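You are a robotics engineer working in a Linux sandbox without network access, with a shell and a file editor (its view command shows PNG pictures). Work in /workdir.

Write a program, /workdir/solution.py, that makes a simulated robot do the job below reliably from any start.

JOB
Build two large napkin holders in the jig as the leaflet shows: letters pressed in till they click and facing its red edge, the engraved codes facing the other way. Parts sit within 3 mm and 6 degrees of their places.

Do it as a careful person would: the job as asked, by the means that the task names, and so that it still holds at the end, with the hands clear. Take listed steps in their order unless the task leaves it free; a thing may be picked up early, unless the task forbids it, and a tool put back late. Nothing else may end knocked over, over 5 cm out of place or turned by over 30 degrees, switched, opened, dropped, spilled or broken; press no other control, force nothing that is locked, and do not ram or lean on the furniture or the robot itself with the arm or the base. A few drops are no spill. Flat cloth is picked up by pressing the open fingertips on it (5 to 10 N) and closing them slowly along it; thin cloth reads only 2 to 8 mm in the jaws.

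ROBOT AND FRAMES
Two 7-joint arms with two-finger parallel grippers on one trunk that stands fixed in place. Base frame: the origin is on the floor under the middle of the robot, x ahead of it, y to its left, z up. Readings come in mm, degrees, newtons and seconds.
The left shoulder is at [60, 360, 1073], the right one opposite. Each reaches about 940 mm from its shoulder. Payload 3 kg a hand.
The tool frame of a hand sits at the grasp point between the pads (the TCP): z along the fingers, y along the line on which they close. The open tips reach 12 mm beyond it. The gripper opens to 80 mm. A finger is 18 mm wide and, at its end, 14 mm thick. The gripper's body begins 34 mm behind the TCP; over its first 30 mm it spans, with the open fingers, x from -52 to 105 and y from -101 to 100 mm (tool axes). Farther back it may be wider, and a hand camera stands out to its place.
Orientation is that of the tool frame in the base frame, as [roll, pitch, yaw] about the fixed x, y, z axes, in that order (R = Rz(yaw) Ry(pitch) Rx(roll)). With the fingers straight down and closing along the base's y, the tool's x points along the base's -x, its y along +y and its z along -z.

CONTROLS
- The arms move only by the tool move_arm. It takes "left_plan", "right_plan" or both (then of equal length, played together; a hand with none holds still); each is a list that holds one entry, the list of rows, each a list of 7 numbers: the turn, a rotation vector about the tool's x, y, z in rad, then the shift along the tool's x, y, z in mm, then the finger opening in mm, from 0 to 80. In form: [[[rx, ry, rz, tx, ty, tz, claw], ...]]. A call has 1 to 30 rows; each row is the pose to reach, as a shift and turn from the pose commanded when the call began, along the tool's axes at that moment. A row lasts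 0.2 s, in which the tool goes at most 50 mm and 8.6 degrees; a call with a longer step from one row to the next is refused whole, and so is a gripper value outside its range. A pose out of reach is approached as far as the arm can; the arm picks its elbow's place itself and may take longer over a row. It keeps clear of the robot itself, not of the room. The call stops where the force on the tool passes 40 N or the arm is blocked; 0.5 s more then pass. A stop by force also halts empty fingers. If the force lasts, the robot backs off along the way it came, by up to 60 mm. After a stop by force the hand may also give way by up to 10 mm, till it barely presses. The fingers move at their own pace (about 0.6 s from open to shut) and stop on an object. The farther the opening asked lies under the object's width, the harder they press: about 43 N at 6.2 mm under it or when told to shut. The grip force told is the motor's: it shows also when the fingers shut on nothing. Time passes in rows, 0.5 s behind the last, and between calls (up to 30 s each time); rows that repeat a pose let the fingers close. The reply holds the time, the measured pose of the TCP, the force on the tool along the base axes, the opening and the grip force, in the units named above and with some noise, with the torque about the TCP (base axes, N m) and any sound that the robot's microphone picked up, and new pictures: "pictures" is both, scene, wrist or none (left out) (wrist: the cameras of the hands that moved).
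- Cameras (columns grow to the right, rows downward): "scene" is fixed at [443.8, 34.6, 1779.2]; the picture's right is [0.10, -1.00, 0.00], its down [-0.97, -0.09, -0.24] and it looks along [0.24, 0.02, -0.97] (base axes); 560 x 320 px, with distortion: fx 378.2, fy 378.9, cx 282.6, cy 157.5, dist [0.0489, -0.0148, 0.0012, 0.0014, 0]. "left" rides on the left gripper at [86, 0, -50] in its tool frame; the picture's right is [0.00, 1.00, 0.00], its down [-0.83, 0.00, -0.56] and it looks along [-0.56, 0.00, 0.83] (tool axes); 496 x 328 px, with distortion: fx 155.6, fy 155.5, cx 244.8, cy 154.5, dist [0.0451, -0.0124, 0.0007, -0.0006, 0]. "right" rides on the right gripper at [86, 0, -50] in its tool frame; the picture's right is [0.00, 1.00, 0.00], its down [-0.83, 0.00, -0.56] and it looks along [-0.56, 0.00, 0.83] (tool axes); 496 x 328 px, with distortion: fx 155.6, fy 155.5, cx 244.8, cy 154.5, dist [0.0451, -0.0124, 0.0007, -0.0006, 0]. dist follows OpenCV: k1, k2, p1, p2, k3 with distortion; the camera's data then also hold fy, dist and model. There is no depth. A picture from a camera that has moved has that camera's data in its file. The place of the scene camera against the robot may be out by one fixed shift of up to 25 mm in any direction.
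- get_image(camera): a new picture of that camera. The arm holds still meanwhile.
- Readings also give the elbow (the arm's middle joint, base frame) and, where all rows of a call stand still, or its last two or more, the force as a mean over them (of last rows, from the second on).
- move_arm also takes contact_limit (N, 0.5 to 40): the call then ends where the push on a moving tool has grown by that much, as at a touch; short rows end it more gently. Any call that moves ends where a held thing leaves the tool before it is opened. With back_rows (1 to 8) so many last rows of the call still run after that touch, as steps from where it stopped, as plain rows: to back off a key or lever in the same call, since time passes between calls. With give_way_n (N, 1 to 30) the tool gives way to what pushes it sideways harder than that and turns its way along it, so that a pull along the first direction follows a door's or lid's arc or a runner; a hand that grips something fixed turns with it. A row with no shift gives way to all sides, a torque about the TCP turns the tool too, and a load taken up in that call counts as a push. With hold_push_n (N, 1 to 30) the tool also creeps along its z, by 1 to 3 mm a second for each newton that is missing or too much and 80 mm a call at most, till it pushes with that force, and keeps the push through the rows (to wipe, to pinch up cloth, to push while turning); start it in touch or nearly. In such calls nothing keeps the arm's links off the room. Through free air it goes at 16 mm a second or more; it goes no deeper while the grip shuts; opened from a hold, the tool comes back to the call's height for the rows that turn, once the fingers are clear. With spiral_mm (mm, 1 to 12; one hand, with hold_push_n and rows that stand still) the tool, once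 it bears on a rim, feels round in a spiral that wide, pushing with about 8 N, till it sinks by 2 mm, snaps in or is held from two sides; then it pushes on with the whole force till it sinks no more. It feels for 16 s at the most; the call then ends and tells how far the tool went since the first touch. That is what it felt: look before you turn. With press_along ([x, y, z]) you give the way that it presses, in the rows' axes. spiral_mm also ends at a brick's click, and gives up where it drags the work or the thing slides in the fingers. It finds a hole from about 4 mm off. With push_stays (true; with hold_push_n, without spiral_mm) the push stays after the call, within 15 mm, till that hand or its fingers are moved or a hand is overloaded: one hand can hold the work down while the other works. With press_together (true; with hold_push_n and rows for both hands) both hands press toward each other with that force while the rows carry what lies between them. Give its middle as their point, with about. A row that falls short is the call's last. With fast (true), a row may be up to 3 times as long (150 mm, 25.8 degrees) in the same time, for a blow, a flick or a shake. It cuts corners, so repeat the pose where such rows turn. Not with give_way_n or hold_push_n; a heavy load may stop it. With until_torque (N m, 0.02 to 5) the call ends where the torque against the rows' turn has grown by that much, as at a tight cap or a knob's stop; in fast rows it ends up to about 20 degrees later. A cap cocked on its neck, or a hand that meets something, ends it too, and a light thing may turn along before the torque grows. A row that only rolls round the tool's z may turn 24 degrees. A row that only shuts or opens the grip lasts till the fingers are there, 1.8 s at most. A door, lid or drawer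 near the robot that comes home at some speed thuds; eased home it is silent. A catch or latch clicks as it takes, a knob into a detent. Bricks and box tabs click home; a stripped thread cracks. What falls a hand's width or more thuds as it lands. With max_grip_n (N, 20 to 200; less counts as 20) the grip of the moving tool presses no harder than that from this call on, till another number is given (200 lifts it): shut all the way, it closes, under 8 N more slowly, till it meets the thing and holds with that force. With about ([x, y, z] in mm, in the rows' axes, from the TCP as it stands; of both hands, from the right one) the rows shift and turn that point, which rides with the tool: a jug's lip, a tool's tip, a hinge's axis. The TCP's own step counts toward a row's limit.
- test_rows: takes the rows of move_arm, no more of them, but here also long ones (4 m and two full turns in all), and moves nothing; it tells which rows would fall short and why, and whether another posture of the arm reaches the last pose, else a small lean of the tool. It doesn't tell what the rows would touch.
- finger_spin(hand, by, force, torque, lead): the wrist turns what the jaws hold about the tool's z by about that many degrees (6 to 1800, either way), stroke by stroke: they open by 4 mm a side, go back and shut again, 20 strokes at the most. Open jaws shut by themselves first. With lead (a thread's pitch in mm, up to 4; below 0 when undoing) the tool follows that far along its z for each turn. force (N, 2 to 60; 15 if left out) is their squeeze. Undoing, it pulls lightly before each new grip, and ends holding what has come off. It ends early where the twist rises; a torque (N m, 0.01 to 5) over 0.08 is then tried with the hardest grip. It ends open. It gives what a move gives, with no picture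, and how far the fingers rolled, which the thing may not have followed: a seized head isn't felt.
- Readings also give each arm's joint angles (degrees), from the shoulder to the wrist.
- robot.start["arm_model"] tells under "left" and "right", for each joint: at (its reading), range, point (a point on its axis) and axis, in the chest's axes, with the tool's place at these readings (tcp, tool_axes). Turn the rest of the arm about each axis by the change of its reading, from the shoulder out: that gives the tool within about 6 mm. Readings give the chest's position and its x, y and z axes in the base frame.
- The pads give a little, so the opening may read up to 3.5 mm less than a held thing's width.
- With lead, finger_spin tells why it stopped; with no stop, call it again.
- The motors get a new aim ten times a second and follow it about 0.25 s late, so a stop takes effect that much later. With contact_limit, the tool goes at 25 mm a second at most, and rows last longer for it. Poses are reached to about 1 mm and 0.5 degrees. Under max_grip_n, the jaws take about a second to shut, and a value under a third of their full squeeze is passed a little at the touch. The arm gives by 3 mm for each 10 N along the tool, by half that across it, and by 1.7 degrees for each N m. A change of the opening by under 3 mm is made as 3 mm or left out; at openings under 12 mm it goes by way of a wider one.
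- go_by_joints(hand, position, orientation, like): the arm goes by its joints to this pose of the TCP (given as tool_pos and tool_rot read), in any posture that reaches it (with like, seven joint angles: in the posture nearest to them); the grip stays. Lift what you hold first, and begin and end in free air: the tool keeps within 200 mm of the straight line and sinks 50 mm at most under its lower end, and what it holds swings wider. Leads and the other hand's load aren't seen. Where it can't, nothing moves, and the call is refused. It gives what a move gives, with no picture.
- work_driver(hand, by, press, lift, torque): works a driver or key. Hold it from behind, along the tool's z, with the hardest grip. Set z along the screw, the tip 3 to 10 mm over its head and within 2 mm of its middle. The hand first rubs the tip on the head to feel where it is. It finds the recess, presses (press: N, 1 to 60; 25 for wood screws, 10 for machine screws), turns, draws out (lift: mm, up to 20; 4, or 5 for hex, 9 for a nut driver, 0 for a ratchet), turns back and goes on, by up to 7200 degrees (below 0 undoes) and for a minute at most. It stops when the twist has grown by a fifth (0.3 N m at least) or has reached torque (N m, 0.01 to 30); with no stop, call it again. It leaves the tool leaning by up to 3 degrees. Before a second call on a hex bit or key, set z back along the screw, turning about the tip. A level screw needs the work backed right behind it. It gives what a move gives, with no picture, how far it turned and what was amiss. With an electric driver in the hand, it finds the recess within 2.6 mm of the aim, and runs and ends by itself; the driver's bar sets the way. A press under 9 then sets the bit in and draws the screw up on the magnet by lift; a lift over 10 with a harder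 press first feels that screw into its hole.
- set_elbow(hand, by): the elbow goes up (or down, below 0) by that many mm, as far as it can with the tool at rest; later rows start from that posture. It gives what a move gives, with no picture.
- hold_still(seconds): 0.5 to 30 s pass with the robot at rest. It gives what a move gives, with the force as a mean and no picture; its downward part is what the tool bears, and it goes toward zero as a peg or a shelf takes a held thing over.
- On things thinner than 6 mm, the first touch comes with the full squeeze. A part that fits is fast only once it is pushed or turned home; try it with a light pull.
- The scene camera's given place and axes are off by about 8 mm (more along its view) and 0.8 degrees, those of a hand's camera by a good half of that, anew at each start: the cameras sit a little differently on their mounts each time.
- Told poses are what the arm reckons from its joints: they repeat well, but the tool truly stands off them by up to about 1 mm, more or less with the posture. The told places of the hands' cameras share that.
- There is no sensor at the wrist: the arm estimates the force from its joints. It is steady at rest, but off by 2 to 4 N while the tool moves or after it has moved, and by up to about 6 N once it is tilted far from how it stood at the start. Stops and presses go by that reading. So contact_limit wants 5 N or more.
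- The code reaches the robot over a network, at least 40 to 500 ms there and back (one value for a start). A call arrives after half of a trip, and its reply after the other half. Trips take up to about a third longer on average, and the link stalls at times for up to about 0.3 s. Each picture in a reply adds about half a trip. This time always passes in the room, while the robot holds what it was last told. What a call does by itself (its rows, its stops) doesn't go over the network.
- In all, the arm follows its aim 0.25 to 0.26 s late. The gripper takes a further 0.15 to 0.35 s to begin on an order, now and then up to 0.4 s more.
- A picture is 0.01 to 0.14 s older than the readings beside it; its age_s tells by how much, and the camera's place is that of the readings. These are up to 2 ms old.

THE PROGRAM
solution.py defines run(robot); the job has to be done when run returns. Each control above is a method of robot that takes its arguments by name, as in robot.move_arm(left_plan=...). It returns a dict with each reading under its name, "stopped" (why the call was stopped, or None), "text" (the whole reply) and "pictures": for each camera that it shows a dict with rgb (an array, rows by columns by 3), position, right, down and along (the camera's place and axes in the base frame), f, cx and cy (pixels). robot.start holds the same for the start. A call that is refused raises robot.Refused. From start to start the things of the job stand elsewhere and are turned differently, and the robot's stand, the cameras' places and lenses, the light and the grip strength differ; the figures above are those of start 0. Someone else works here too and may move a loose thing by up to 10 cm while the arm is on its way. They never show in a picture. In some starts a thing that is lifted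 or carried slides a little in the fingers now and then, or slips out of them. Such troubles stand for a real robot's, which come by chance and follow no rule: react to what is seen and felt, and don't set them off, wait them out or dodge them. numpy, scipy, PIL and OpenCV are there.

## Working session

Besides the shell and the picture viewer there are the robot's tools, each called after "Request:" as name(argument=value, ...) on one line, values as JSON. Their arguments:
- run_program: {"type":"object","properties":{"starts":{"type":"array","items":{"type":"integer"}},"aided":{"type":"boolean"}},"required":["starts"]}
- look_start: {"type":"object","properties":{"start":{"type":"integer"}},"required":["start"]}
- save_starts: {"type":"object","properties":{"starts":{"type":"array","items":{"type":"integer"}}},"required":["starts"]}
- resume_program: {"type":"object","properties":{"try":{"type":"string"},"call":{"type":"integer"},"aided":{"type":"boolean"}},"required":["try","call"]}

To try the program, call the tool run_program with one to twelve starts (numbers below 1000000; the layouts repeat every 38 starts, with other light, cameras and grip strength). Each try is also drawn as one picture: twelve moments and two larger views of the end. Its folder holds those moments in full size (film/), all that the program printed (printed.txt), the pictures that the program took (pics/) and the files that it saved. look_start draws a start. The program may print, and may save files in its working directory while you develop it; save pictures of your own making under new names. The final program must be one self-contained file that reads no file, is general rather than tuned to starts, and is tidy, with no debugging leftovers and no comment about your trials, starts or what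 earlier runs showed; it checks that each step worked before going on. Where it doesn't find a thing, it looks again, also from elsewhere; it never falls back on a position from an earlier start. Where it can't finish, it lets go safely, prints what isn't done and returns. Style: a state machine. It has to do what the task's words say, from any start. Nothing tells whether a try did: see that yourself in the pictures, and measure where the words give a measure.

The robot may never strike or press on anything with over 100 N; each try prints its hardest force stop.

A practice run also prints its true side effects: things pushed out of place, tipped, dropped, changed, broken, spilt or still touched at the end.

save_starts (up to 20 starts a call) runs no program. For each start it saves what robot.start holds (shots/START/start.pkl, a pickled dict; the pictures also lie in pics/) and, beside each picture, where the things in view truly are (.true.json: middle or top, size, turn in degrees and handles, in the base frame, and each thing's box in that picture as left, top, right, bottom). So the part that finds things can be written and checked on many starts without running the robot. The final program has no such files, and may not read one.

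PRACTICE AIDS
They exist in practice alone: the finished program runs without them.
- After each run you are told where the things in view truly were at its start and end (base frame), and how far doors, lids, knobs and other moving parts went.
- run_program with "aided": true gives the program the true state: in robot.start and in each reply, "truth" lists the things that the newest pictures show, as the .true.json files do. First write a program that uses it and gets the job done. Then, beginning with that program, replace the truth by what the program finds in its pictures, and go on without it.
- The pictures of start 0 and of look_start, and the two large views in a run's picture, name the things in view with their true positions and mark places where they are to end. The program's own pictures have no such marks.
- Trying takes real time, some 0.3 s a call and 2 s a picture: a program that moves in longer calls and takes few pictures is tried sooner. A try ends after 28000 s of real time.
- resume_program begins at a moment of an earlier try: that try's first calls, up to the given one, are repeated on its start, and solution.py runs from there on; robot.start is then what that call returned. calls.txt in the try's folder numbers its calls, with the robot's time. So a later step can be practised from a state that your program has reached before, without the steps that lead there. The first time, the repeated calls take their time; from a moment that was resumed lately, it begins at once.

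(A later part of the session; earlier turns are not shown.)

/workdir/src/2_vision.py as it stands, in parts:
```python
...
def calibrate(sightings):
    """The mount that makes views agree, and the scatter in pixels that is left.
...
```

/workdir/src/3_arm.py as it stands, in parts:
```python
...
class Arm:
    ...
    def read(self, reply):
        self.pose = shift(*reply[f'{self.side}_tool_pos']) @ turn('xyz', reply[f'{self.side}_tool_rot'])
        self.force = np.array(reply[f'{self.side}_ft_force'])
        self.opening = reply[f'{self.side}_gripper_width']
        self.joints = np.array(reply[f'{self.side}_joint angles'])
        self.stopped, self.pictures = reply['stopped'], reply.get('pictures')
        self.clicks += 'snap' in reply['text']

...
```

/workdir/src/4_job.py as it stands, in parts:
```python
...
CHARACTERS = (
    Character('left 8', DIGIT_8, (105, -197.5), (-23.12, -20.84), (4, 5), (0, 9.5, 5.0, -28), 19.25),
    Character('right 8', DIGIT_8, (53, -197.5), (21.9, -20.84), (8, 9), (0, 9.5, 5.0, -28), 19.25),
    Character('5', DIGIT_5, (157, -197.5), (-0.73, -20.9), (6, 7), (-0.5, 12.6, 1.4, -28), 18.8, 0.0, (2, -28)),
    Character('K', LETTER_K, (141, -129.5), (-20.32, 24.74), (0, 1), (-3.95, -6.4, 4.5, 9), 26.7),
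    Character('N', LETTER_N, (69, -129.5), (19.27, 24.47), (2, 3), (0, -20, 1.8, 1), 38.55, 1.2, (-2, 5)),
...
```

```bash
cd /workdir && cat src/4_job.py
```

```text
# ---------------------------------------------------------------- the job

UPRIGHT = turn('x', 90)         # a plate that stands with its face toward the red edge
TRAY_TOP = 12.3                 # the faces of the characters on their rails, in the jig's frame


@dataclass(frozen=True)
class Character:
    """`tray` is its place as (outward, v) in the jig's frame, `seat` its place on the plate and
    `holes` numbers its two holes. `pinch` is the grip for Arm.pinch and `width` its width.

    A character that goes in beside another is pinched just under its face, as there is no room
    for a finger between them. It is hung in its holes, top first by `pitch`, and then pressed
    home with the shut fingertips, whose (v, tilt) is `press`."""
    name: str
    shape: Shape
    tray: tuple
    seat: tuple
    holes: tuple
    pinch: tuple
    width: float
    pitch: float = 0.5
    press: tuple = None


CHARACTERS = (
    Character('left 8', DIGIT_8, (105, -197.5), (-23.12, -20.84), (4, 5), (0, 9.5, 5.0, -28), 19.25),
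    Character('right 8', DIGIT_8, (53, -197.5), (21.9, -20.84), (8, 9), (0, 9.5, 5.0, -28), 19.25),
    Character('5', DIGIT_5, (157, -197.5), (-0.73, -20.9), (6, 7), (-0.5, 12.6, 1.4, -28), 18.8, 0.0, (2, -28)),
    Character('K', LETTER_K, (141, -129.5), (-20.32, 24.74), (0, 1), (-3.95, -6.4, 4.5, 9), 26.7),
    Character('N', LETTER_N, (69, -129.5), (19.27, 24.47), (2, 3), (0, -20, 1.8, 1), 38.55, 1.2, (-2, 5)),
)

CALIBRATION_VIEWS = [(105, 200, 0, 20), (150, 110, 0, 20), (55, 110, 0, 20), (105, 120, 0, -5), (105, 130, 0, 45),
                     (105, 120, 45, 10), (105, 120, 90, 0, -15), (105, 120, 90, 0, 15), (105, 120, 135, 0),
                     (135, 110, 180, -10), (75, 110, 180, -10)]
SEARCH = sorted(((a, b) for a in range(-2, 3) for b in range(-2, 3) if abs(a * b) < 4), key=lambda p: p[0] ** 2 + 1.1 * p[1] ** 2)


def above_foot(points, _):
    return points[:, 1] > SHOULDER + 4


def between_pads(held):
    """The nearest pose in the hand at which a plate lies flat between the pads."""
    normal = np.array([0, np.sign(held[1, 2]), 0])
    pose = shift(*held[:3, 3]) @ from_vector(np.r_[np.degrees(np.cross(held[:3, 2], normal)), 0, 0, 0]) @ shift(*-held[:3, 3]) @ held
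    pose[1, 3] = normal[1] * THICKNESS / 2
    return pose


def survey(arm):
    arm.travel(shift(560, 60 * arm.sign, 1000) @ AHEAD @ arm.hand(0, 25))
    view = arm.look()
    pose = view.search(RED_EDGE, shift(730, 0, 748) @ AHEAD, 200, (-6, -3, 0, 3, 6), 0.5)[0][1]
    return Fit(RED_EDGE, [view], pose, FLAT).pose @ shift(0, 46.4)


class Kit:
    """The parts and the pocket on one side, with the arm on that side and the other as its helper."""

    def __init__(self, arm, helper, jig):
        self.arm, self.helper, self.jig = arm, helper, jig
        self.out = -arm.sign
        self.pocket = self.place(POCKET_U, 0, 0)
        self.other = self.foot = self.plate = self.backstop = None
        self.pressed = []

    def place(self, outward, v, w):
        return self.jig @ shift(self.out * outward, v, w)

    def slot(self, v):
        """The pose of a plate in the foot's slots at v, taking the face toward the red edge."""
        return levelled(self.foot) @ shift(0, v - THICKNESS / 2, -SHOULDER) @ UPRIGHT

    # ------------------------------------------------------------ measuring

    def calibrate(self):
        arm = self.arm
        letters = {c.shape: self.place(*c.tray, TRAY_TOP) for c in CHARACTERS[3:]}
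        sightings = []
        for outward, distance, *angles in CALIBRATION_VIEWS:
            arm.travel(arm.over(self.place(outward, -129.5, TRAY_TOP), distance, *angles), 0 if sightings else TRAVEL_HEIGHT)
            view = arm.look()
            for shape, place in letters.items():
                fit = Fit(shape, [view], view.search(shape, place, 20)[0][1], (0.7, 0.7, 10, 10, 10, 5))
                if fit.share > 0.6:
                    sightings.append((shape, view, fit))
        arm.mount, scatter = calibrate(sightings)
        note('mount', to_vector(arm.mount), scatter, len(sightings))

    def measure_pocket(self):
        arm = self.arm
        views = []
        for distance, *angles in ((150, 0, 30), (130, 90, 10, -10)):
            arm.travel(arm.over(self.pocket @ shift(0, -10), distance, *angles), 860)
            views.append(arm.look())
        top = views[0].search(FENCES, raised(self.pocket, FENCE_HEIGHT), 15, (-2, 0, 2))[0][1]
        fit = Fit(FENCES, views, top, LYING[:5] + (3,))
        self.pocket = raised(levelled(fit.pose), -FENCE_HEIGHT)
        self.jig = self.pocket @ shift(-self.out * POCKET_U)
        note('pocket', desc(self.pocket), fit.share)

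    def find(self, shape, place, distance=150.0, height=TRAVEL_HEIGHT, spread=LYING, **angles):
        arm = self.arm
        arm.travel(arm.over(place, distance, **angles), height)
        view = arm.look()
        score, pose = view.search(shape, place, 25, (-10, -5, 0, 5, 10))[0]
        fit = Fit(shape, [view], pose, spread)
        note('find', desc(inv(place) @ fit.pose), score, fit.share, fit.holes)
        if fit.share < 0.45:
            raise Failed('not found')
        return fit.pose

    # ------------------------------------------------------------ the foot

    def lay_foot(self):
        arm = self.arm
        foot = levelled(self.find(FOOT, self.place(315, -200.5, 14.6), 170, yaw=180, tilt=0))
        arm.grip(0)
        start, end = (by_corner(foot @ shift(0, v, -6) @ arm.hand(180, 10), 1) for v in (34, 22))
        arm.travel(start, 0)
        arm.move(end, step=3)
        arm.move(raised(start, 25))
        arm.grip(80)
        foot = levelled(self.find(FOOT, foot @ shift(0, -8), 170, 0, yaw=180, tilt=0))
        arm.travel(by_corner(foot @ shift(self.out * 10, -7, -6) @ arm.hand(90, 3, 20), 1))
        arm.grip(0)
        arm.expect(FOOT_WIDTH, 'foot')
        held = inv(arm.pose) @ foot @ shift(0, -7)
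        arm.move(shift(-15, 0, 30) @ arm.aim)
        held = self.foot_in_hand(held)

        def pose_at(tilt, u=0.0, v=0.0, w=0.0):
            return self.pocket @ shift(u, v - FOOT_WIDTH / 2, w) @ turn('x', tilt) @ shift(0, FOOT_WIDTH / 2, FOOT_THICKNESS) @ inv(held)

        tilt = arm.least_tilt(lambda t: pose_at(t, 0, 2), 1)
        behind = 2.5 if tilt > 7 else 0.0
        arm.travel(pose_at(tilt, 0, behind, 25))
        held = self.foot_in_hand(held)
        for u, v in 1.2 * np.array([(0, 0), (1, 0), (-1, 0), (0, 1), (0, -1), (1, 1), (-1, -1), (1, -1), (-1, 1)]):
            arm.settle(pose_at(tilt, u, v + behind, 9), 0.5)
            height = (arm.lean(pose_at(tilt, u, v + behind, -2)) - pose_at(tilt))[2, 3]
            note('down', tilt, u, v, desc(inv(self.pocket) @ arm.pose @ inv(pose_at(tilt)) @ self.pocket), arm.force)
            if height < (4.4 if behind else 2.5):
                break
        else:
            raise Failed('the foot did not go between the fences')
        arm.lean(pose_at(tilt, u, v + behind, height))
        if behind:
            arm.lean(pose_at(tilt, u, -2, height), 1)
            note('fence', desc(inv(self.pocket) @ arm.pose @ inv(pose_at(tilt)) @ self.pocket), arm.force)
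            arm.lean(shift(*(arm.pose - arm.aim)[:3, 3]) @ arm.aim)
            note('fence', desc(inv(self.pocket) @ arm.pose @ inv(pose_at(tilt)) @ self.pocket), arm.force)
        arm.grip(64)
        arm.move(raised(arm.aim, 30))
        arm.grip(80)
        self.foot = self.find(FOOT, raised(self.pocket, FOOT_THICKNESS), 140, 0, FREE, tilt=25)
        arm.park()

    def foot_in_hand(self, held):
        arm = self.arm
        fit = Fit(FOOT, [arm.look()], arm.pose @ held, FREE, 10)
        note('held', desc(inv(arm.pose @ held) @ fit.pose), fit.share)
        arm.expect(FOOT_WIDTH, 'foot')
        return inv(arm.pose) @ fit.pose

    # ------------------------------------------------------------ the plates

    def stand_drilled(self):
        """The helper lifts the drilled plate on its side by a tab and hands it to this kit's arm."""
        arm, giver, other = self.arm, self.helper, self.other
        plate = levelled(other.find(DRILLED, other.place(315, 22.5, 51.3), 140, tilt=25))

        def pose_at(tilt, clear=-0.8):
            return by_corner(plate @ shift(other.out * SLOT_U, SHOULDER - clear, -9) @ giver.hand(0, tilt), 1)

        tilt = giver.least_tilt(pose_at)
        giver.grip(38)
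        giver.travel(pose_at(tilt, 7), 880)
        giver.settle(pose_at(tilt, 4), 0.6)
        giver.lean(pose_at(tilt))
        giver.grip(0)
        giver.expect(27, 'drilled plate')
        held = inv(giver.pose) @ plate
        giver.move(raised(giver.aim, 20))
        held = self.drilled_in_hand(giver, giver, held)
        giver.travel(shift(600, 0, 940) @ AHEAD @ UPRIGHT @ inv(held), 920)
        held = self.drilled_in_hand(giver, giver, held)
        plate = giver.pose @ held
        grasp = plate @ shift(self.out * 48, PLATE_TOP - 12, -THICKNESS / 2) @ inv(UPRIGHT) @ arm.hand(90, 0, 35)
        arm.grip(30)
        arm.travel(grasp @ shift(0, 0, -50))
        arm.move(grasp)
        arm.grip(0)
        arm.expect(THICKNESS, 'drilled plate')
        giver.grip(40)
        giver.move(giver.aim @ shift(0, 0, -70))
        held = between_pads(self.drilled_in_hand(arm, giver, inv(arm.pose) @ plate))
        giver.travel(shift(480, giver.sign * 250, 980) @ AHEAD @ giver.hand(0, 70))
        arm.travel(self.hover(held, -SLOT_V, 80), 1010)
        view = self.watch()
        foot = Fit(FOOT, [view], view.search(FOOT, self.foot, 8)[0][1], (0.4, 0.4, 1, 5, 5, 3))
        arm.move(self.hover(held, -SLOT_V, 16))
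        plate = fit_drilled(giver.look(), arm.pose @ held)
        note('plate', desc(inv(arm.pose @ held) @ plate.pose), plate.share, plate.holes, 'foot', desc(inv(self.foot) @ foot.pose), foot.share)
        error = to_vector(inv(arm.pose @ held) @ shift(*(self.foot - foot.pose)[:3, 3]) @ plate.pose)
        self.insert(held @ from_vector(error * (0, 0, 1, 1, 1, 0)), -SLOT_V)
        view = giver.look()
        plate = fit_drilled(view, self.slot(-SLOT_V))
        note('standing', desc(inv(self.slot(-SLOT_V)) @ shift(*(self.foot - foot.pose)[:3, 3]) @ plate.pose), plate.share, plate.holes)
        self.plate = self.slot(-SLOT_V)
        giver.move(shift(-60) @ giver.aim)
        giver.park()
        arm.park()

    def drilled_in_hand(self, holder, viewer, held):
        fit = fit_drilled(viewer.look(), holder.pose @ held)
        note('held', desc(inv(holder.pose @ held) @ fit.pose), fit.share, fit.holes)
        return inv(holder.pose) @ fit.pose

    def watch(self):
        """The helper's view of the foot from the front."""
        helper = self.helper
        pose = helper.over(self.foot @ shift(-self.out * 20, -25, 37), 200, 0, 60, 15)
        if abs(helper.joints[4]) < 100:
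            helper.travel(shift(560, helper.sign * 200, 940) @ AHEAD @ helper.hand(0, 90))
        helper.travel(shift(-50) @ pose)
        helper.move(pose)
        return helper.look()

    def hover(self, held, v, height, across=0.0, behind=0.0, tilt=None):
        """The arm's pose with the held plate that high over the slots at v, its top tipped toward
        the robot as far as the arm's reach asks for."""
        def pose_at(t):
            tabs = shift(0, TAB_END, -THICKNESS / 2)
            return self.slot(v) @ shift(across, height, -behind) @ tabs @ turn('x', t) @ inv(tabs) @ inv(held)

        return pose_at(self.arm.least_tilt(pose_at, 0, LONGEST_STRETCH - 3) if tilt is None else tilt)

    def insert(self, held, v):
        """Tries the held plate's tabs on the slots at v till they go in, and lets go of it."""
        arm = self.arm
        for across, behind in (1.6, 1.3) * np.array(SEARCH):
            seat = self.hover(held, v, 0, across, behind)
            arm.move(raised(seat, 15))
            arm.settle(raised(seat, 13), 0.5)
            height = (arm.lean(raised(seat, 3.5), 2.5) - seat)[2, 3]
            if height < 5.5:
                height = (arm.lean(raised(seat, -3), 2.5) - seat)[2, 3]
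            note('insert', across, behind, desc(inv(self.slot(v)) @ arm.pose @ held), arm.force)
            if height < 3:
                break
        else:
            raise Failed('the tabs did not find their slots')
        arm.lean(raised(seat, height))
        arm.grip(14)
        upright = self.hover(held, v, height, across, behind, 0)
        arm.move(shift(*upright[:3, 3]) @ self.tilted(upright), step=3)
        arm.move(arm.aim @ shift(0, 0, -50))

    def tilted(self, pose):
        """The orientation nearest to that of the pose in which the arm reaches its place."""
        def pose_at(tilt):
            return shift(*pose[:3, 3]) @ turn('y', -tilt) @ shift(*-pose[:3, 3]) @ pose

        return shift(*-pose[:3, 3]) @ pose_at(self.arm.least_tilt(pose_at, 0, LONGEST_STRETCH - 3))

    def stand_engraved(self):
        """Takes the engraved plate from its rack, turns its code away and sets it in the rear slots."""
        arm = self.arm
        plate = self.place(315, -110.5 - THICKNESS / 2, 56) @ UPRIGHT
        views = []
        for outward, tilt in ((25, 40), (-25, 30)):
            arm.travel(arm.over(plate @ inv(UPRIGHT) @ shift(self.out * outward, 0, 10), 180, 0, tilt), 0 if views else TRAVEL_HEIGHT)
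            views.append(arm.look())
        fit = Fit(ENGRAVED, views, plate, FREE, 10)
        note('engraved', desc(inv(plate) @ fit.pose), fit.share)
        plate = fit.pose @ shift(0, 0, -THICKNESS) @ turn('y', 180)
        in_hand = shift(self.out * 48, PLATE_TOP - 8, -THICKNESS / 2) @ inv(UPRIGHT) @ arm.hand(90, 0, 35)
        arm.grip(30)
        arm.travel(plate @ in_hand @ shift(0, 0, -40), 930)
        arm.settle(plate @ in_hand, 0.5)
        arm.grip(0)
        arm.expect(THICKNESS, 'engraved plate')
        held = inv(in_hand)
        note('gripped', desc(inv(plate) @ arm.pose @ held))
        arm.move(raised(arm.aim, 30), step=10)
        arm.travel(shift(600, arm.sign * 260, 965) @ AHEAD @ UPRIGHT @ inv(held), 1010)
        arm.travel(self.hover(held, SLOT_V, 45), 990)
        arm.look()
        view = self.watch()
        front = Fit(DRILLED, [view], self.plate, (1.5, 0.3, 1, 3, 3, 3), 6, above_foot, DRILLED.holes[:0])
        rear = Fit(ENGRAVED, [view], arm.pose @ held, (0.3, 0.3, 5, 5, 5, 1), 10, lambda points, _: points[:, 1] > -10)
        note('front', desc(inv(self.plate) @ front.pose), front.share, 'rear', desc(inv(arm.pose @ held) @ rear.pose), rear.share)
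        base = self.plate @ shift(0, SHOULDER, -THICKNESS / 2) @ inv(UPRIGHT)
        self.foot = levelled(base) @ shift(0, SLOT_V)
        error = to_vector(inv(arm.pose @ held) @ rear.pose) - to_vector(inv(self.plate) @ front.pose)
        self.insert(held @ from_vector(error * (0, 0, 1, 1, 1, 0)), SLOT_V)
        view = self.helper.look()
        front = Fit(DRILLED, [view], self.plate, (1.5, 0.3, 1, 3, 3, 3), 6, above_foot, DRILLED.holes[:0])
        rear = Fit(ENGRAVED, [view], self.slot(SLOT_V), (1.5, 0.3, 5, 5, 5, 1), 10, lambda points, _: points[:, 1] > 25)
        note('front', desc(inv(self.plate) @ front.pose), front.share, 'rear', desc(inv(self.slot(SLOT_V)) @ rear.pose), rear.share)
        self.helper.move(shift(-60) @ self.helper.aim)
        self.helper.park()
        arm.park()
```

```bash
cd /workdir && cat src/5_chars.py; cat dev/all.py; cat dev/dbg.py
```

```text
    # ------------------------------------------------------------ the characters

    def backing(self, behind=0.0):
        """The helper's pose with its open fingers astride the plate's inner top corner, the rear one against the plate."""
        u = apply(inv(self.pocket), self.plate[:3, 3])[0]
        corner = self.pocket @ shift(u - self.out * 67, self.backstop + behind, FOOT_THICKNESS - SHOULDER + 46.5)
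        return corner @ turn('xz', (42, -self.out * 67)) @ turn('xz', (180, 90)) @ shift(0, -self.arm.sign * 4.9, -12)

    def standby(self):
        return shift(0, self.out * 120, 90) @ self.backing()

    def ready_helper(self):
        helper = self.helper
        self.backstop, self.bias = THICKNESS / 2 - SLOT_V - 1.0, {}
        helper.grip(16)
        helper.travel(shift(*at_height(self.standby(), 980)[:3, 3]) @ AHEAD @ shift(0, -100) @ helper.hand(270), 960)
        helper.travel(self.standby(), 930)

    def dismiss_helper(self):
        helper = self.helper
        helper.travel(shift(*at_height(self.standby(), 980)[:3, 3]) @ AHEAD @ shift(0, -100) @ helper.hand(270), 960)
        helper.park()

    def back_plate(self):
        near = self.backing(4)
        self.helper.move(shift(0, self.out * 25, 45) @ near, near @ shift(0, 0, -20))
        self.helper.move(near, self.backing(), step=2)

    def free_plate(self):
        near = self.backing(3)
        self.helper.move(near, near @ shift(0, 0, -20), shift(0, self.out * 25, 45) @ near, self.standby())

    def staging(self, pose):
        """That orientation at the place over the tray where the wrist has room to turn over."""
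        return shift(*self.place(70, -140, 170)[:3, 3] - pose[:3, 3]) @ pose

    def turn_back(self):
        arm = self.arm
        arm.move(self.staging(arm.aim))
        arm.repose(self.staging(AHEAD @ arm.hand()), WRIST_DOWN)

    def see_plate(self, view, pushed=False):
        """The standing plate as this view of the arm's camera shows it."""
        views, guess = [view], self.plate
        holes = DRILLED.holes[[hole for c in CHARACTERS if c not in self.pressed for hole in c.holes]]
        if pushed:
            guess = Fit(DRILLED, views, guess @ shift(0, 0, -1), (1, 0.02, 0.02, 0.02, 0.02, 1.5), 10, above_foot, holes[:0]).pose
            fit = Fit(DRILLED, views, guess, (0.5, 0.5, 0.1, 1, 0.3, 0.5), 2.5, above_foot, holes)
        else:
            spread = (1.5, 0.5, 0.15, 2, 0.4, 2) if self.pressed else (1.5, 0.7, 1, 2, 2, 2)
            fit = Fit(DRILLED, views, guess, spread, 6, above_foot, holes)
        note('plate', to_vector(inv(self.pocket @ shift(0, -SLOT_V - THICKNESS / 2, FOOT_THICKNESS - SHOULDER) @ UPRIGHT) @ fit.pose), fit.holes, fit.share)
        return fit.pose

    def in_hand(self, character, held, view):
        """How far the view shows the held character off its pose in the hand."""
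        pose = self.arm.pose @ held
        if character.pinch[3] > 0:
            fit = Fit(character.shape, [view], pose, FLAT, 6)
        else:
            fit = Fit(character.shape, [view], pose, (0.02,) * 5 + (3,), 4, lambda points, along: (points[:, 1] > 10) & (along[:, 0] > 0.5))
        return to_vector(inv(pose) @ fit.pose), fit.share

    def pick(self, character):
        """Takes the character from its rails and gives its pose in the hand."""
        arm, shape = self.arm, character.shape
        _, v, _, tilt = character.pinch
        pinch = arm.pinch(*character.pinch)
        camera = apply(pinch, (86, 0, -50))
        place = self.place(*character.tray, TRAY_TOP)
        arm.grip(0)
        views = []
        for spot in ((0, 32, 62), (0, 75, 62)) if tilt < 0 else ((0, 0, 125), (0, 45, 110)):
            arm.travel(place @ shift(*(spot - camera)) @ pinch, 0 if views else 870)
            views.append(arm.look())
            if len(views) == 1:
                score, pose = views[0].search(shape, place, 12, (-6, 0, 6), 2.0)[0]
                place = Fit(shape, views, pose, FLAT).pose
        fit = Fit(shape, views, place, LYING[:5] + (2,))
        note(character.name, desc(inv(self.place(*character.tray, TRAY_TOP)) @ fit.pose), score, fit.share)
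        if fit.share < 0.55:
            raise Failed('not found')
        place = levelled(fit.pose)
        touch = arm.pinch(0, 0 if tilt < 0 else max(v, -15), 0, tilt)
        arm.move(raised(place, 3) @ touch)
        arm.lean(raised(place, -2.5) @ touch, 1)
        note('touch', (inv(place) @ arm.pose @ inv(touch))[2, 3], arm.force)
        place = at_height(place, (arm.pose @ inv(touch))[2, 3])
        arm.move(raised(place, 8) @ touch)
        arm.grip(character.width + (17 if character.shape is LETTER_K else 11))
        arm.move(raised(place, 8) @ pinch)
        arm.settle(place @ pinch, (0.35, 0.35, 0.2))
        arm.grip(character.width - 0.55)
        error = to_vector(pinch @ inv(arm.pose) @ place)
        note('grip', error, arm.opening, arm.robot.gf[arm.side])
        arm.expect(character.width, character.name)
        held = inv(pinch) @ shift(0, *error[4:])
        note('in hand', *self.in_hand(character, held, arm.look()))
        arm.move(raised(arm.aim, 30), step=15)
        note('in hand', *self.in_hand(character, held, arm.look()))
        return held

    def press_character(self, character):
        arm = self.arm
        held = self.pick(character)
        digit = character.pinch[3] < 0
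        bias = self.bias.get(digit, np.zeros(3))

        def pose_at(w, u=0.0, v=0.0):
            pivot = shift(0, character.pinch[1])
            return self.plate @ shift(*character.seat) @ shift(*bias + (u, v, w)) @ pivot @ turn('x', -character.pitch) @ inv(pivot) @ inv(held)

        def seated(plate):
            return apply(inv(plate @ shift(*character.seat)) @ arm.pose @ held, (0, character.pinch[1], 0)) - (0, character.pinch[1], 0) - bias

        def pushed():
            view = arm.look()
            now = seated(self.see_plate(view, True))
            h = self.helper
            h.play([h.aim])
            note('  now', seated(self.plate), now, arm.opening, arm.force - rest, 'hand', self.in_hand(character, held, view)[0][3:], 'helper', (h.pose - h0)[:3, 3], h.opening, h.force - f0)
            return now

        arm.move(self.staging(arm.aim))
        arm.repose(self.staging(pose_at(70)), WRIST_AHEAD)
        arm.move(pose_at(70))
        note('q', arm.joints)
        view = arm.look()
        note('in hand', *self.in_hand(character, held, view))
        self.plate = self.see_plate(view)
        arm.move(pose_at(50))
        self.back_plate()
        if not self.pressed:
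            self.plate = self.see_plate(arm.look())
            self.backstop += 1.7 * np.clip(to_vector(inv(self.slot(-SLOT_V)) @ self.plate)[0], 0, 2)
            self.helper.move(self.backing(), step=1)
        h0, f0 = self.helper.pose, self.helper.force
        clicks, out = arm.clicks, self.plate[:3, 2]
        goal = max(6.5, THICKNESS + character.pinch[2] if character.press else 0)
        arm.grip(0, 20)
        for u, v in 1.5 * np.array(SEARCH[:5]):
            arm.move(pose_at(14, u, v), pose_at(30), step=8)
            view = arm.look()
            arm.expect(character.width, character.name)
            note('in hand', *self.in_hand(character, held, view), arm.opening)
            self.plate = self.see_plate(view)
            arm.settle(pose_at(12.5, u, v), 0.3)
            note('before', u, v, bias, truths(arm)[-1:])
            rest = arm.force
            arm.lean(pose_at(8.5, u, v), 1)
            if seated(self.plate)[2] < 9.4:
                arm.lean(pose_at(goal - 1.5, u, v), 1)
            now = pushed()
            if now[2] > goal + 0.6:
                deep = min(seated(self.plate)[2] - 1.5, 8)
                arm.play([pose_at(deep - k / 8, u + r * np.cos(k), v + r * np.sin(k)) for k, r in enumerate(np.r_[[1.2] * 8, 1, 0.8, 0.6, 0.4, 0, 0])])
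                arm.lean(pose_at(max(goal, seated(self.plate)[2]) - 1.5, u, v), 1)
                now = pushed()
            if now[2] < goal + 0.9:
                break
        else:
            raise Failed(f'the {character.name} did not find its holes')
        if not character.press:
            learnt = bias + now - (0, 0, goal)
            self.bias[digit] = (bias + learnt) / 2 if digit in self.bias else learnt
            arm.grip(0)
            self.push(lambda w: pose_at(w, u, v), goal - 2.5, 1.5, rest, 28)
            pushed()
            arm.lean(pose_at(goal - 1.5, u, v))
        if arm.clicks == clicks:
            v, tilt = character.press or (2, character.pinch[3])
            tips = self.plate @ shift(*character.seat) @ shift(*bias) @ arm.pinch(0, v, 0, tilt)
            clear, wide = shift(*12 * out) @ tips, character.width + 9
            back = shift(*(12 - (goal - 1.5 - character.pinch[2])) * out) @ arm.aim
            t = arm.robot.t
            arm.play([arm.aim, back, clear, clear, clear, shift(*8 * out) @ tips, shift(*6 * out) @ tips], [wide] * 4 + [0] * 3, max_grip_n=200)
            note('hung', arm.robot.t - t, arm.opening, truths(arm)[-1:])
            self.push(lambda w: shift(*w * out) @ tips, 4.5, 1.5, rest, 32)
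            pushed()
            arm.move(clear, step=4)
        else:
            arm.grip(character.width + 9)
            arm.move(shift(*9 * out) @ arm.aim, step=3)
        arm.move(pose_at(45))
        self.free_plate()
        arm.move(pose_at(70))
        note('end', truths(arm), arm.clicks - clicks)
        self.turn_back()
        if arm.clicks == clicks:
            note('NO CLICK', character.name)
        self.pressed.append(character)

    def push(self, pose_at, start, step, rest, limit):
        """Goes toward the plate step by step, till a click or that force. Gives the last step's w."""
        arm = self.arm
        clicks, trace = arm.clicks, []
        for w in np.arange(start, -25, -step):
            moved = arm.play([pose_at(w)] * 3)
            trace.append('%.0f' % (rest - arm.force)[0])
            if not moved or arm.clicks > clicks or (rest - arm.force)[0] > limit:
                break
        note('push', *trace, 'w', w, 'click' * (arm.clicks > clicks), arm.stopped or '')
        return w
def main(robot):
    if 'STATE' in globals(): kits=restore(robot)
    else:
        arms=L,R=Arm(robot,'left'),Arm(robot,'right')
        for a in arms: a.park(); a.grip(80)
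        jig=survey(L)
        kits=Kit(L,R,jig),Kit(R,L,jig); kits[0].other,kits[1].other=kits[1],kits[0]
    S=[]
    for i,k in enumerate(kits): S+=[(f'cal{i}',k.calibrate),(f'pocket{i}',k.measure_pocket),(f'foot{i}',k.lay_foot)]
    for i,k in enumerate(kits): S+=[(f'drilled{i}',k.stand_drilled)]
    for i,k in enumerate(kits): S+=[(f'ready{i}',k.ready_helper)]+[(f'{c.name[0]}{i}',lambda k=k,c=c: k.press_character(c)) for c in CHARACTERS]+[(f'dismiss{i}',lambda k=k:(k.arm.park(),k.dismiss_helper()))]
    for i,k in enumerate(kits): S+=[(f'engraved{i}',k.stand_engraved)]
    names=[n for n,_ in S]
    for n,f in S[names.index(globals().get('FROM','cal0')):]:
        checkpoint(n,kits)
        if n==globals().get('TO'): break
        f()


# ---- debug
import pickle, base64
np.set_printoptions(precision=2,suppress=True,linewidth=200)
def desc(p): return np.r_[p[:3,3],Rotation.from_matrix(p[:3,:3]).as_euler('xyz',degrees=True)]
def extra(text):
    return ' | '.join(l for l in text.split('\n') if l.strip() and not any(l.startswith(k) for k in ('stops so far','time_s','left_','right_','chest','left joints','right joints')))
LOG=[]; CHECK={}; CALLS=[0]; OUT=[]
def note(*a): OUT.append(f'[{CALLS[0]},{len(LOG)-1}] '+' '.join('%.2f'%x if isinstance(x,float) else str(x) for x in a))
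class Counting:
    def __init__(s,r): s.r=r; s.start=r.start; s.Refused=r.Refused
    def __getattr__(s,n):
        def call(**k):
            reply=getattr(s.r,n)(**k); CALLS[0]+=1; s.last=reply
            if 'time_s' in reply and n!='get_image': s.t=reply['time_s']; s.gf={h:reply[h+'_gripper_force'] for h in ('left','right')}
            t=extra(reply.get('text',''))
            if n!='get_image' and t and 'changed by as much' not in t and t!='heard: snap': note('  !',n,t[:200])
            return reply
        return call
_look=Arm.look
def look(self):
    v=_look(self); reply=self.robot.last
    LOG.append(dict(side=self.side,cam=dict(reply['pictures'][self.side]),pose=self.pose,w=self.opening,mount=self.mount,told=v.told,truth=reply.get('truth'),call=CALLS[0],q=self.joints))
    v.idx=len(LOG)-1; v.truth=reply.get('truth') or []
    return v
Arm.look=look
def truths(a,names=('digit','letter')): return [(t['name'][-5:],t['centre'],t['yaw'],t['tilt']) for t in a.look().truth if any(n in t['name'] for n in names) and t['centre'][2]>765]
_move=Arm.move
def move(self,*t,**k):
    try: return _move(self,*t,**k)
    except Failed:
        note('MOVE FAILED target',desc(t[-1]),'at',desc(self.pose),'q',self.joints); raise
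Arm.move=move
def checkpoint(name,kits):
    CHECK[name]=(CALLS[0],[dict(kit={n:v for n,v in vars(k).items() if n not in('arm','helper','other','pressed')},pressed=[c.name for c in k.pressed],arm={n:getattr(k.arm,n) for n in ('mount','aim','claw','camera')}) for k in kits])
    note('==',name)
def restore(robot):
    robot.start['pictures']={h:dict(position=[0,0,0],right=[1,0,0],down=[0,1,0],along=[0,0,1]) for h in ('left','right')}
    arms=L,R=Arm(robot,'left'),Arm(robot,'right'); CALLS[0],S=pickle.loads(base64.b64decode(STATE))
    kits=[Kit(a,b,np.eye(4)) for a,b in ((L,R),(R,L))]; kits[0].other,kits[1].other=kits[1],kits[0]
    for k,s in zip(kits,S):
        vars(k).update(s['kit']); vars(k.arm).update(s['arm']); k.pressed=[c for c in CHARACTERS if c.name in s['pressed']]
    return kits
def run(robot):
    try: main(Counting(robot)); print('ALL DONE')
    except Failed as e: note('FAILED',e); print(*[o[:200] for o in OUT[-3:]],sep='\n')
    finally:
        pickle.dump(LOG,open('log.pkl','wb')); pickle.dump(CHECK,open('check.pkl','wb')); open('notes.txt','w').write('\n'.join(OUT)+'\n')
```

```bash
cd /workdir && cat dev/h1.py dev/h2.py dev/lib.py dev/clear.py dev/mk.sh dev/n.sh dev/rs.py dev/soft.py; ls runs | tail -8; ls start0 start0/pics
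```

```text
def prep(self,character):
    arm=self.arm; held=self.pick(character)
    def pose_at(w,u=0.0,v=0.0,th=0.0,pitch=character.pitch):
        pivot=shift(0,character.pinch[1])
        return self.plate@shift(*character.seat)@shift(u,v,w)@turn('z',th)@pivot@turn('x',-pitch)@inv(pivot)@inv(held)
    def seated(plate): return apply(inv(plate@shift(*character.seat))@arm.pose@held,(0,character.pinch[1],0))-(0,character.pinch[1],0)
    arm.move(self.staging(arm.aim)); arm.repose(self.staging(pose_at(70)),WRIST_AHEAD); arm.move(pose_at(70))
    self.plate=self.see_plate(arm.look()); arm.move(pose_at(50)); self.back_plate()
    for k in range(4):
        self.plate=self.see_plate(arm.look()); lean=to_vector(inv(self.slot(-SLOT_V))@self.plate)[0]
        note('lean',lean,self.backstop)
        self.backstop+=1.65*(lean-0.3) if lean>0.7 else -1.5
        self.helper.move(self.backing(),step=1)
        if lean>0.7: break
    arm.grip(0,20)
    return held,pose_at,seated

PIN=Shape([[(-1.4,-2.25),(-1.4,0.6),(-0.5,2.25),(0.5,2.25),(1.4,0.6),(1.4,-2.25)]],0.6,margin=1.5)
def pinpos(arm,c,held,v):
    pin=arm.pose@held@shift(*(DRILLED.holes[c.holes[0]][:2]-c.seat),-THICKNESS-2.25)@turn('x',-90)
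    sc,p=v.search(PIN,pin,3.5,(0,),5.0)[0]; return (inv(pin)@p)[:2,3]
CASES=[(0,0,0),(1.5,0,0),(0,1.5,0),(-1.5,0,0),(0,-1.5,0),(1.1,1.1,0),(-1.1,-1.1,0),(1.1,-1.1,0),(-1.1,1.1,0),(.7,.7,3),(-.7,-.7,-3),(0,2.2,0),(0,-2.2,0),(2.2,0,0),(-2.2,0,0)]
NUDGES=[(0,0),(0,1.6),(0,-1.6),(1.6,0),(-1.6,0),(1.4,1.4),(-1.4,-1.4),(1.4,-1.4),(-1.4,1.4)]
def trial(self,character):
    arm=self.arm; held,pose_at,seated=prep(self,character); ts=1 if character.pinch[3]<0 else .5; p0=None
    for du,dv,dt in CASES:
        arm.move(pose_at(14),pose_at(30),step=8); view=arm.look(); self.plate=self.see_plate(view); arm.expect(character.width,'it')
        p=pinpos(arm,character,held,view)[1] if ts==1 else -self.in_hand(character,held,view)[0][4]
        P=lambda w,u=0,v=0: pose_at(w,u+du,v+dv,dt*ts)
        arm.settle(P(12.5),0.5); s0=seated(self.plate); f0=arm.force; tr=[]
        for u,v in NUDGES:
            arm.lean(P(6,u,v),0.7); s1=seated(self.plate); now=seated(self.see_plate(arm.look(),True))
            tr.append('%.1f/%.1f'%(s1[2],now[2]))
            if now[2]<7.6: break
        note('T',du,dv,dt,'p',p,s0[:2].round(1),now[:2].round(1),(arm.force-f0).round(),*tr)
        arm.lean(P(12),2)
    raise Failed('done')
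Kit.press_character=trial
from dataclasses import replace
PIN=Shape([[(-1.4,-2.25),(-1.4,0.6),(-0.5,2.25),(0.5,2.25),(1.4,0.6),(1.4,-2.25)]],0.6,margin=1.5)
def pinpos(arm,c,held,v):
    pin=arm.pose@held@shift(*(DRILLED.holes[c.holes[0]][:2]-c.seat),-THICKNESS-2.25)@turn('x',-90)
    sc,p=v.search(PIN,pin,3.5,(0,),5.0)[0]; return np.r_[(inv(pin)@p)[:2,3],sc]
def cycle(self,c,firm,tag):
    arm=self.arm; g=lambda:'%.1f/%.1f'%(arm.opening,arm.robot.gf[arm.side])
    _m=arm.move; st={}
    def mv(*t,**k):
        if k.get('step')==15:
            st['down']=arm.aim
            if firm: arm.grip(0,20)
        return _m(*t,**k)
    arm.move=mv
    try: held=self.pick(c)
    finally: del arm.move
    tr=[g()]
    up=self.pocket@shift(0,-15,40 if c.pinch[3]<0 else 110)@UPRIGHT@inv(held)
    arm.move(self.staging(arm.aim)); tr.append(g())
    arm.repose(self.staging(up),WRIST_AHEAD); tr.append(g())
    arm.move(up); tr.append(g()); v=arm.look()
    m=pinpos(arm,c,held,v) if c.pinch[3]<0 else self.in_hand(c,held,v)[0][2:5]
    t=[(t['yaw'],t['tilt']) for t in v.truth if t['centre'][2]>770 and ('digit' in t['name'] or 'letter' in t['name'])]
    arm.play([arm.aim]*20); tr.append(g())
    self.turn_back(); tr.append(g())
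    arm.move(raised(st['down'],30)); v=arm.look(); m2=self.in_hand(c,held,v)
    there=[(t['yaw'],t['tilt']) for t in v.truth if t['centre'][2]>770 and ('digit' in t['name'] or 'letter' in t['name'])]
    note('C',tag,tr[0],tr[-1],m,t,m2[0][2:].round(1),there,'' if there else 'LOST')
    if not there: arm.grip(60); return False
    arm.move(raised(st['down'],3),step=15); arm.lean(raised(st['down'],0.3),1); arm.grip(c.width+9); arm.move(raised(arm.aim,30)); return True
def main(robot):
    arms=L,R=Arm(robot,'left'),Arm(robot,'right')
    for a in arms: a.park(); a.grip(80)
    jig=survey(L); kits=Kit(L,R,jig),Kit(R,L,jig)
    low=replace(CHARACTERS[0],pinch=(0,-3.8,2.6,-35),width=20.3); top=replace(CHARACTERS[1],pinch=(0,7.7,3.2,-28)); N=replace(CHARACTERS[4],pinch=(0,-20,2.0,1))
    for k,plan in zip(kits,([(low,1,'low',4),(top,1,'top',3),(N,1,'Nf',4)],[(low,1,'low',4),(top,1,'top',3),(N,0,'Ng',4)])):
        k.calibrate(); k.measure_pocket(); gone=set()
        for c,firm,tag,n in plan:
            for _ in range(n):
                if c.name in gone: break
                try:
                    if not cycle(k,c,firm,tag): gone.add(c.name)
                except (Failed,robot.Refused) as e:
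                    note('C',tag,'FAILED',e); gone.add(c.name); a=k.arm; a.aim=a.pose; a.grip(60); a.move(raised(a.aim,40)); k.turn_back()
        k.arm.park()
import glob,pickle,json,sys
from PIL import Image, ImageDraw
exec(''.join(open(f).read() for f in sorted(glob.glob('/workdir/src/[1-9]_*.py'))))
np.set_printoptions(precision=2,suppress=True,linewidth=170)
def overlay(view,items,s=3,box_=None,gain=1.3):
    im=Image.fromarray(np.clip(view.rgb*255*gain*(0.75+.25*view.free[...,None]),0,255).astype(np.uint8)); im=im.resize((im.width*s,im.height*s),Image.BICUBIC); d=ImageDraw.Draw(im); allp=[]
    for shape,pose in items:
        for p in view.project(apply(pose,np.vstack([shape.points,shape.holes]))):
            x,y=(p+.5)*s; d.ellipse([x-1,y-1,x+.5,y+.5],fill=(0,255,255))
            if p[0]>-500: allp.append((x,y))
    if box_ is True and allp:
        a=np.array(allp); lo=np.maximum(a.min(0)-20*s,0); hi=np.minimum(a.max(0)+20*s,im.size); im=im.crop((*lo.astype(int),*hi.astype(int)))
    return np.array(im)
def show(rows,f='/workdir/v/a.png'):
    R=[]
    for r in rows:
        H=max(i.shape[0] for i in r); R.append(np.hstack([np.pad(i,((0,H-i.shape[0]),(0,2),(0,0))) for i in r]))
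    W=max(i.shape[1] for i in R); Image.fromarray(np.vstack([np.pad(i,((0,2),(0,W-i.shape[1]),(0,0))) for i in R])).save(f)
def desc(p): return np.r_[p[:3,3],Rotation.from_matrix(p[:3,:3]).as_euler('xyz',degrees=True)]
def loadlog(run):
    d=glob.glob(f'/workdir/runs/{run}*')[0]; return pickle.load(open(d+'/log.pkl','rb'))
def mkview(l,mount=None): return View(l['cam'],l.get('told',camera_pose(l['cam'])),l['mount'] if mount is None else mount,l['pose'],l['w'])
def flat(view,plane,half,s,gain=1.4,step=10,pts=None):
    im,_=view.flatten(view.rgb,plane,half,s); im=Image.fromarray(np.clip(im*255*gain,0,255).astype(np.uint8)); d=ImageDraw.Draw(im); cx,cy=im.width//2,im.height//2
    if step:
        for u in range(-int(half[0])//step*step,int(half[0])+1,step):
            for v in range(-int(half[1])//step*step,int(half[1])+1,step):
                r=1.5 if u==0 or v==0 else .6; d.ellipse([cx+u*s-r,cy-v*s-r,cx+u*s+r,cy-v*s+r],fill=(0,255,255))
            if u%(2*step)==0: d.text((cx+u*s,2),str(u),fill=(255,255,0))
        for v in range(-int(half[1])//step*step,int(half[1])+1,step):
            if v%(2*step)==0: d.text((2,cy-v*s),str(v),fill=(255,255,0))
    if pts is not None:
        for p in pts: d.ellipse([cx+p[0]*s-.8,cy-p[1]*s-.8,cx+p[0]*s+.8,cy-p[1]*s+.8],fill=(255,0,255))
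    return np.array(im)
exec(open('/workdir/dev/lib.py').read())
from scipy.spatial import cKDTree, ConvexHull
def surf(corners,step=4.0):
    corners=np.array(corners,float); h=ConvexHull(corners); out=[]
    for s in h.simplices:
        a,b,c=corners[s]; n=int(max(np.linalg.norm(b-a),np.linalg.norm(c-a),np.linalg.norm(c-b))/step)+1
        i,j=np.mgrid[:n+1,:n+1]; m=i+j<=n; out.append(a+np.outer(i[m]/n,b-a)+np.outer(j[m]/n,c-a))
    p=np.vstack(out); _,k=np.unique(np.round(p/step*1.2),axis=0,return_index=True); return np.vstack([p[k],corners])
def bx(x,y,z): return [(a,b,c) for a in x for b in y for c in z]
def fingers(o):
    P=[]
    for s in (-1,1):
        P.append(surf(bx((-9,9),(s*o/2,s*(o/2+14)),(-9,12)),2))
        P.append(surf(bx((-9.5,9.5),(s*(o/2+7),s*(o/2+14)),(-9,))+bx((-12,12),(s*(o/2+12),s*(o/2+31)),(-36,)),3))
    return np.vstack(P)
BODY=surf(bx((-20,20),(-101,101),(-34,))+bx((-31,31),(-101,101),(-100,-107)))
BLOCK=surf(bx((-52,-29),(-17,17),(-44,-81)))
CAM=np.vstack([surf([(x,y,z) for x,z in ((94,-49),(111,-70),(94,-83),(77,-62)) for y in (-12,12)]),surf(bx((25,90),(-6,6),(-62,-78)))])
LINK=surf([(43*np.cos(a),43*np.sin(a),z) for a in np.arange(16)*np.pi/8 for z in (-107,-260)],6)
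PARTS=dict(body=BODY,block=BLOCK,cam=CAM,link=LINK)
def hand(o): return np.vstack([fingers(o),BODY,BLOCK,CAM,LINK])
def boxdist(p,lo,hi):
    d=np.maximum(np.array(lo)-p,p-np.array(hi)); return np.where((d<0).all(1),d.max(1),np.linalg.norm(np.maximum(d,0),axis=1)).min()
class FakeRobot:
    start=pickle.load(open('/workdir/shots/36/start.pkl','rb'))
L,R=Arm(FakeRobot,'left'),Arm(FakeRobot,'right')
LAYOUTS=[(505,-45),(505,-95),(505,105),(505,5),(555,-45),(555,-95),(555,105),(555,5),(555,55),(605,-45),(605,-95),(605,105),(605,5),(605,55),(655,-45),(655,5),(655,55)]
SEATS=dict(K=(-20.32,24.74),N=(19.27,24.47),f=(-0.73,-20.9),l=(-23.12,-20.84),r=(21.9,-20.84))
def tipgrip(arm,u,v,d,t): return by_corner(shift(u,v,-d)@arm.hand(0,t),1 if t<0 else -1) if t else shift(u,v,-d)@arm.hand(0,0)@shift(0,0,-12)
#!/bin/bash
# mk.sh N file : solution.py from src/1..N + debug + file
cd /workdir; cat src/[1-$1]_*.py dev/dbg.py "${@:2}" > solution.py; python3 -m py_compile solution.py && echo ok
#!/bin/bash
# n.sh RUN [exclude regex] [include regex]
for d in /workdir/runs/$1*; do echo "## $(basename $d)"; grep -vE "^\S+ (${2:-XXX})" $d/notes.txt | grep -E "${3:-.}" | sed -E 's/^\[[0-9]+,([-0-9]+)\]/\1/; s/\[ +/[/g; s/ +\]/]/g; s/\.0([],])/\1/g; s/,//g; s/'"'"'//g' | tr -s ' ' | cut -c1-${W:-200}; done
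import sys,glob,pickle,base64
d=glob.glob(f'/workdir/runs/{sys.argv[1]}*')[0]; C=pickle.load(open(d+'/check.pkl','rb'))[sys.argv[2]]
open('/workdir/dev/s.py','w').write(f'STATE={base64.b64encode(pickle.dumps(C))!r}\nFROM={sys.argv[2]!r}\nTO={(sys.argv[3:] or [None])[0]!r}\n'); print(d.split('/')[-1],C[0])
_pc=Kit.press_character
def pc(self,c):
    try: _pc(self,c)
    except Failed as e:
        note('CHAR FAILED',c.name,e); a=self.arm; a.aim=a.pose; a.move(shift(-20,0,20)@a.aim); a.grip(60); a.move(shift(-30,0,30)@a.aim)
        if self.helper.pose[2,3]<900: self.free_plate()
        self.turn_back()
Kit.press_character=pc
062_start0
062_start1
062_start13
062_start2
062_start9
063_start1
063_start2
063_start9
start0:
pics

start0/pics:
000_left.json
000_left.png
000_right.json
000_right.png
000_scene.json
000_scene.png
```

View /workdir/start0/pics/000_scene.png

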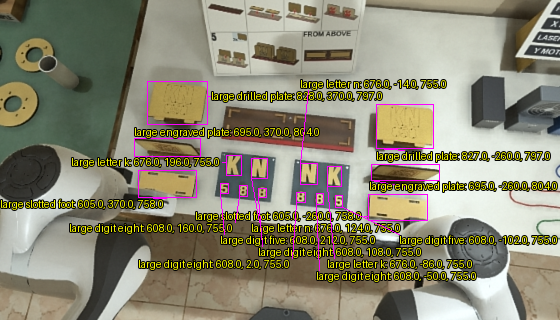

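```bash
cd /workdir && python3 - <<'E'
s=open('dev/h2.py').read()
i=s.index("    low=replace"); j=s.index("        k.calibrate()")
s=s[:i]+'''    F=lambda d,v=13.6: replace(CHARACTERS[2],pinch=(-0.5,v,d,-28))
    E=lambda i,d: replace(CHARACTERS[i],pinch=(0,7.7,d,-28))
    for k,plan in zip(kits,([(F(3.1),1,'5/3.1',4),(F(2.7),1,'5/2.7',4),(F(2.3),1,'5/2.3',4)],[(F(3.0,12.6),1,'5l/3.0',4),(F(2.6,12.6),1,'5l/2.6',4),(F(2.2,12.6),1,'5l/2.2',4)])):
'''+s[j:]
open('dev/h2.py','w').write(s)
E
dev/mk.sh 5 dev/h2.py
```

```text
ok
```

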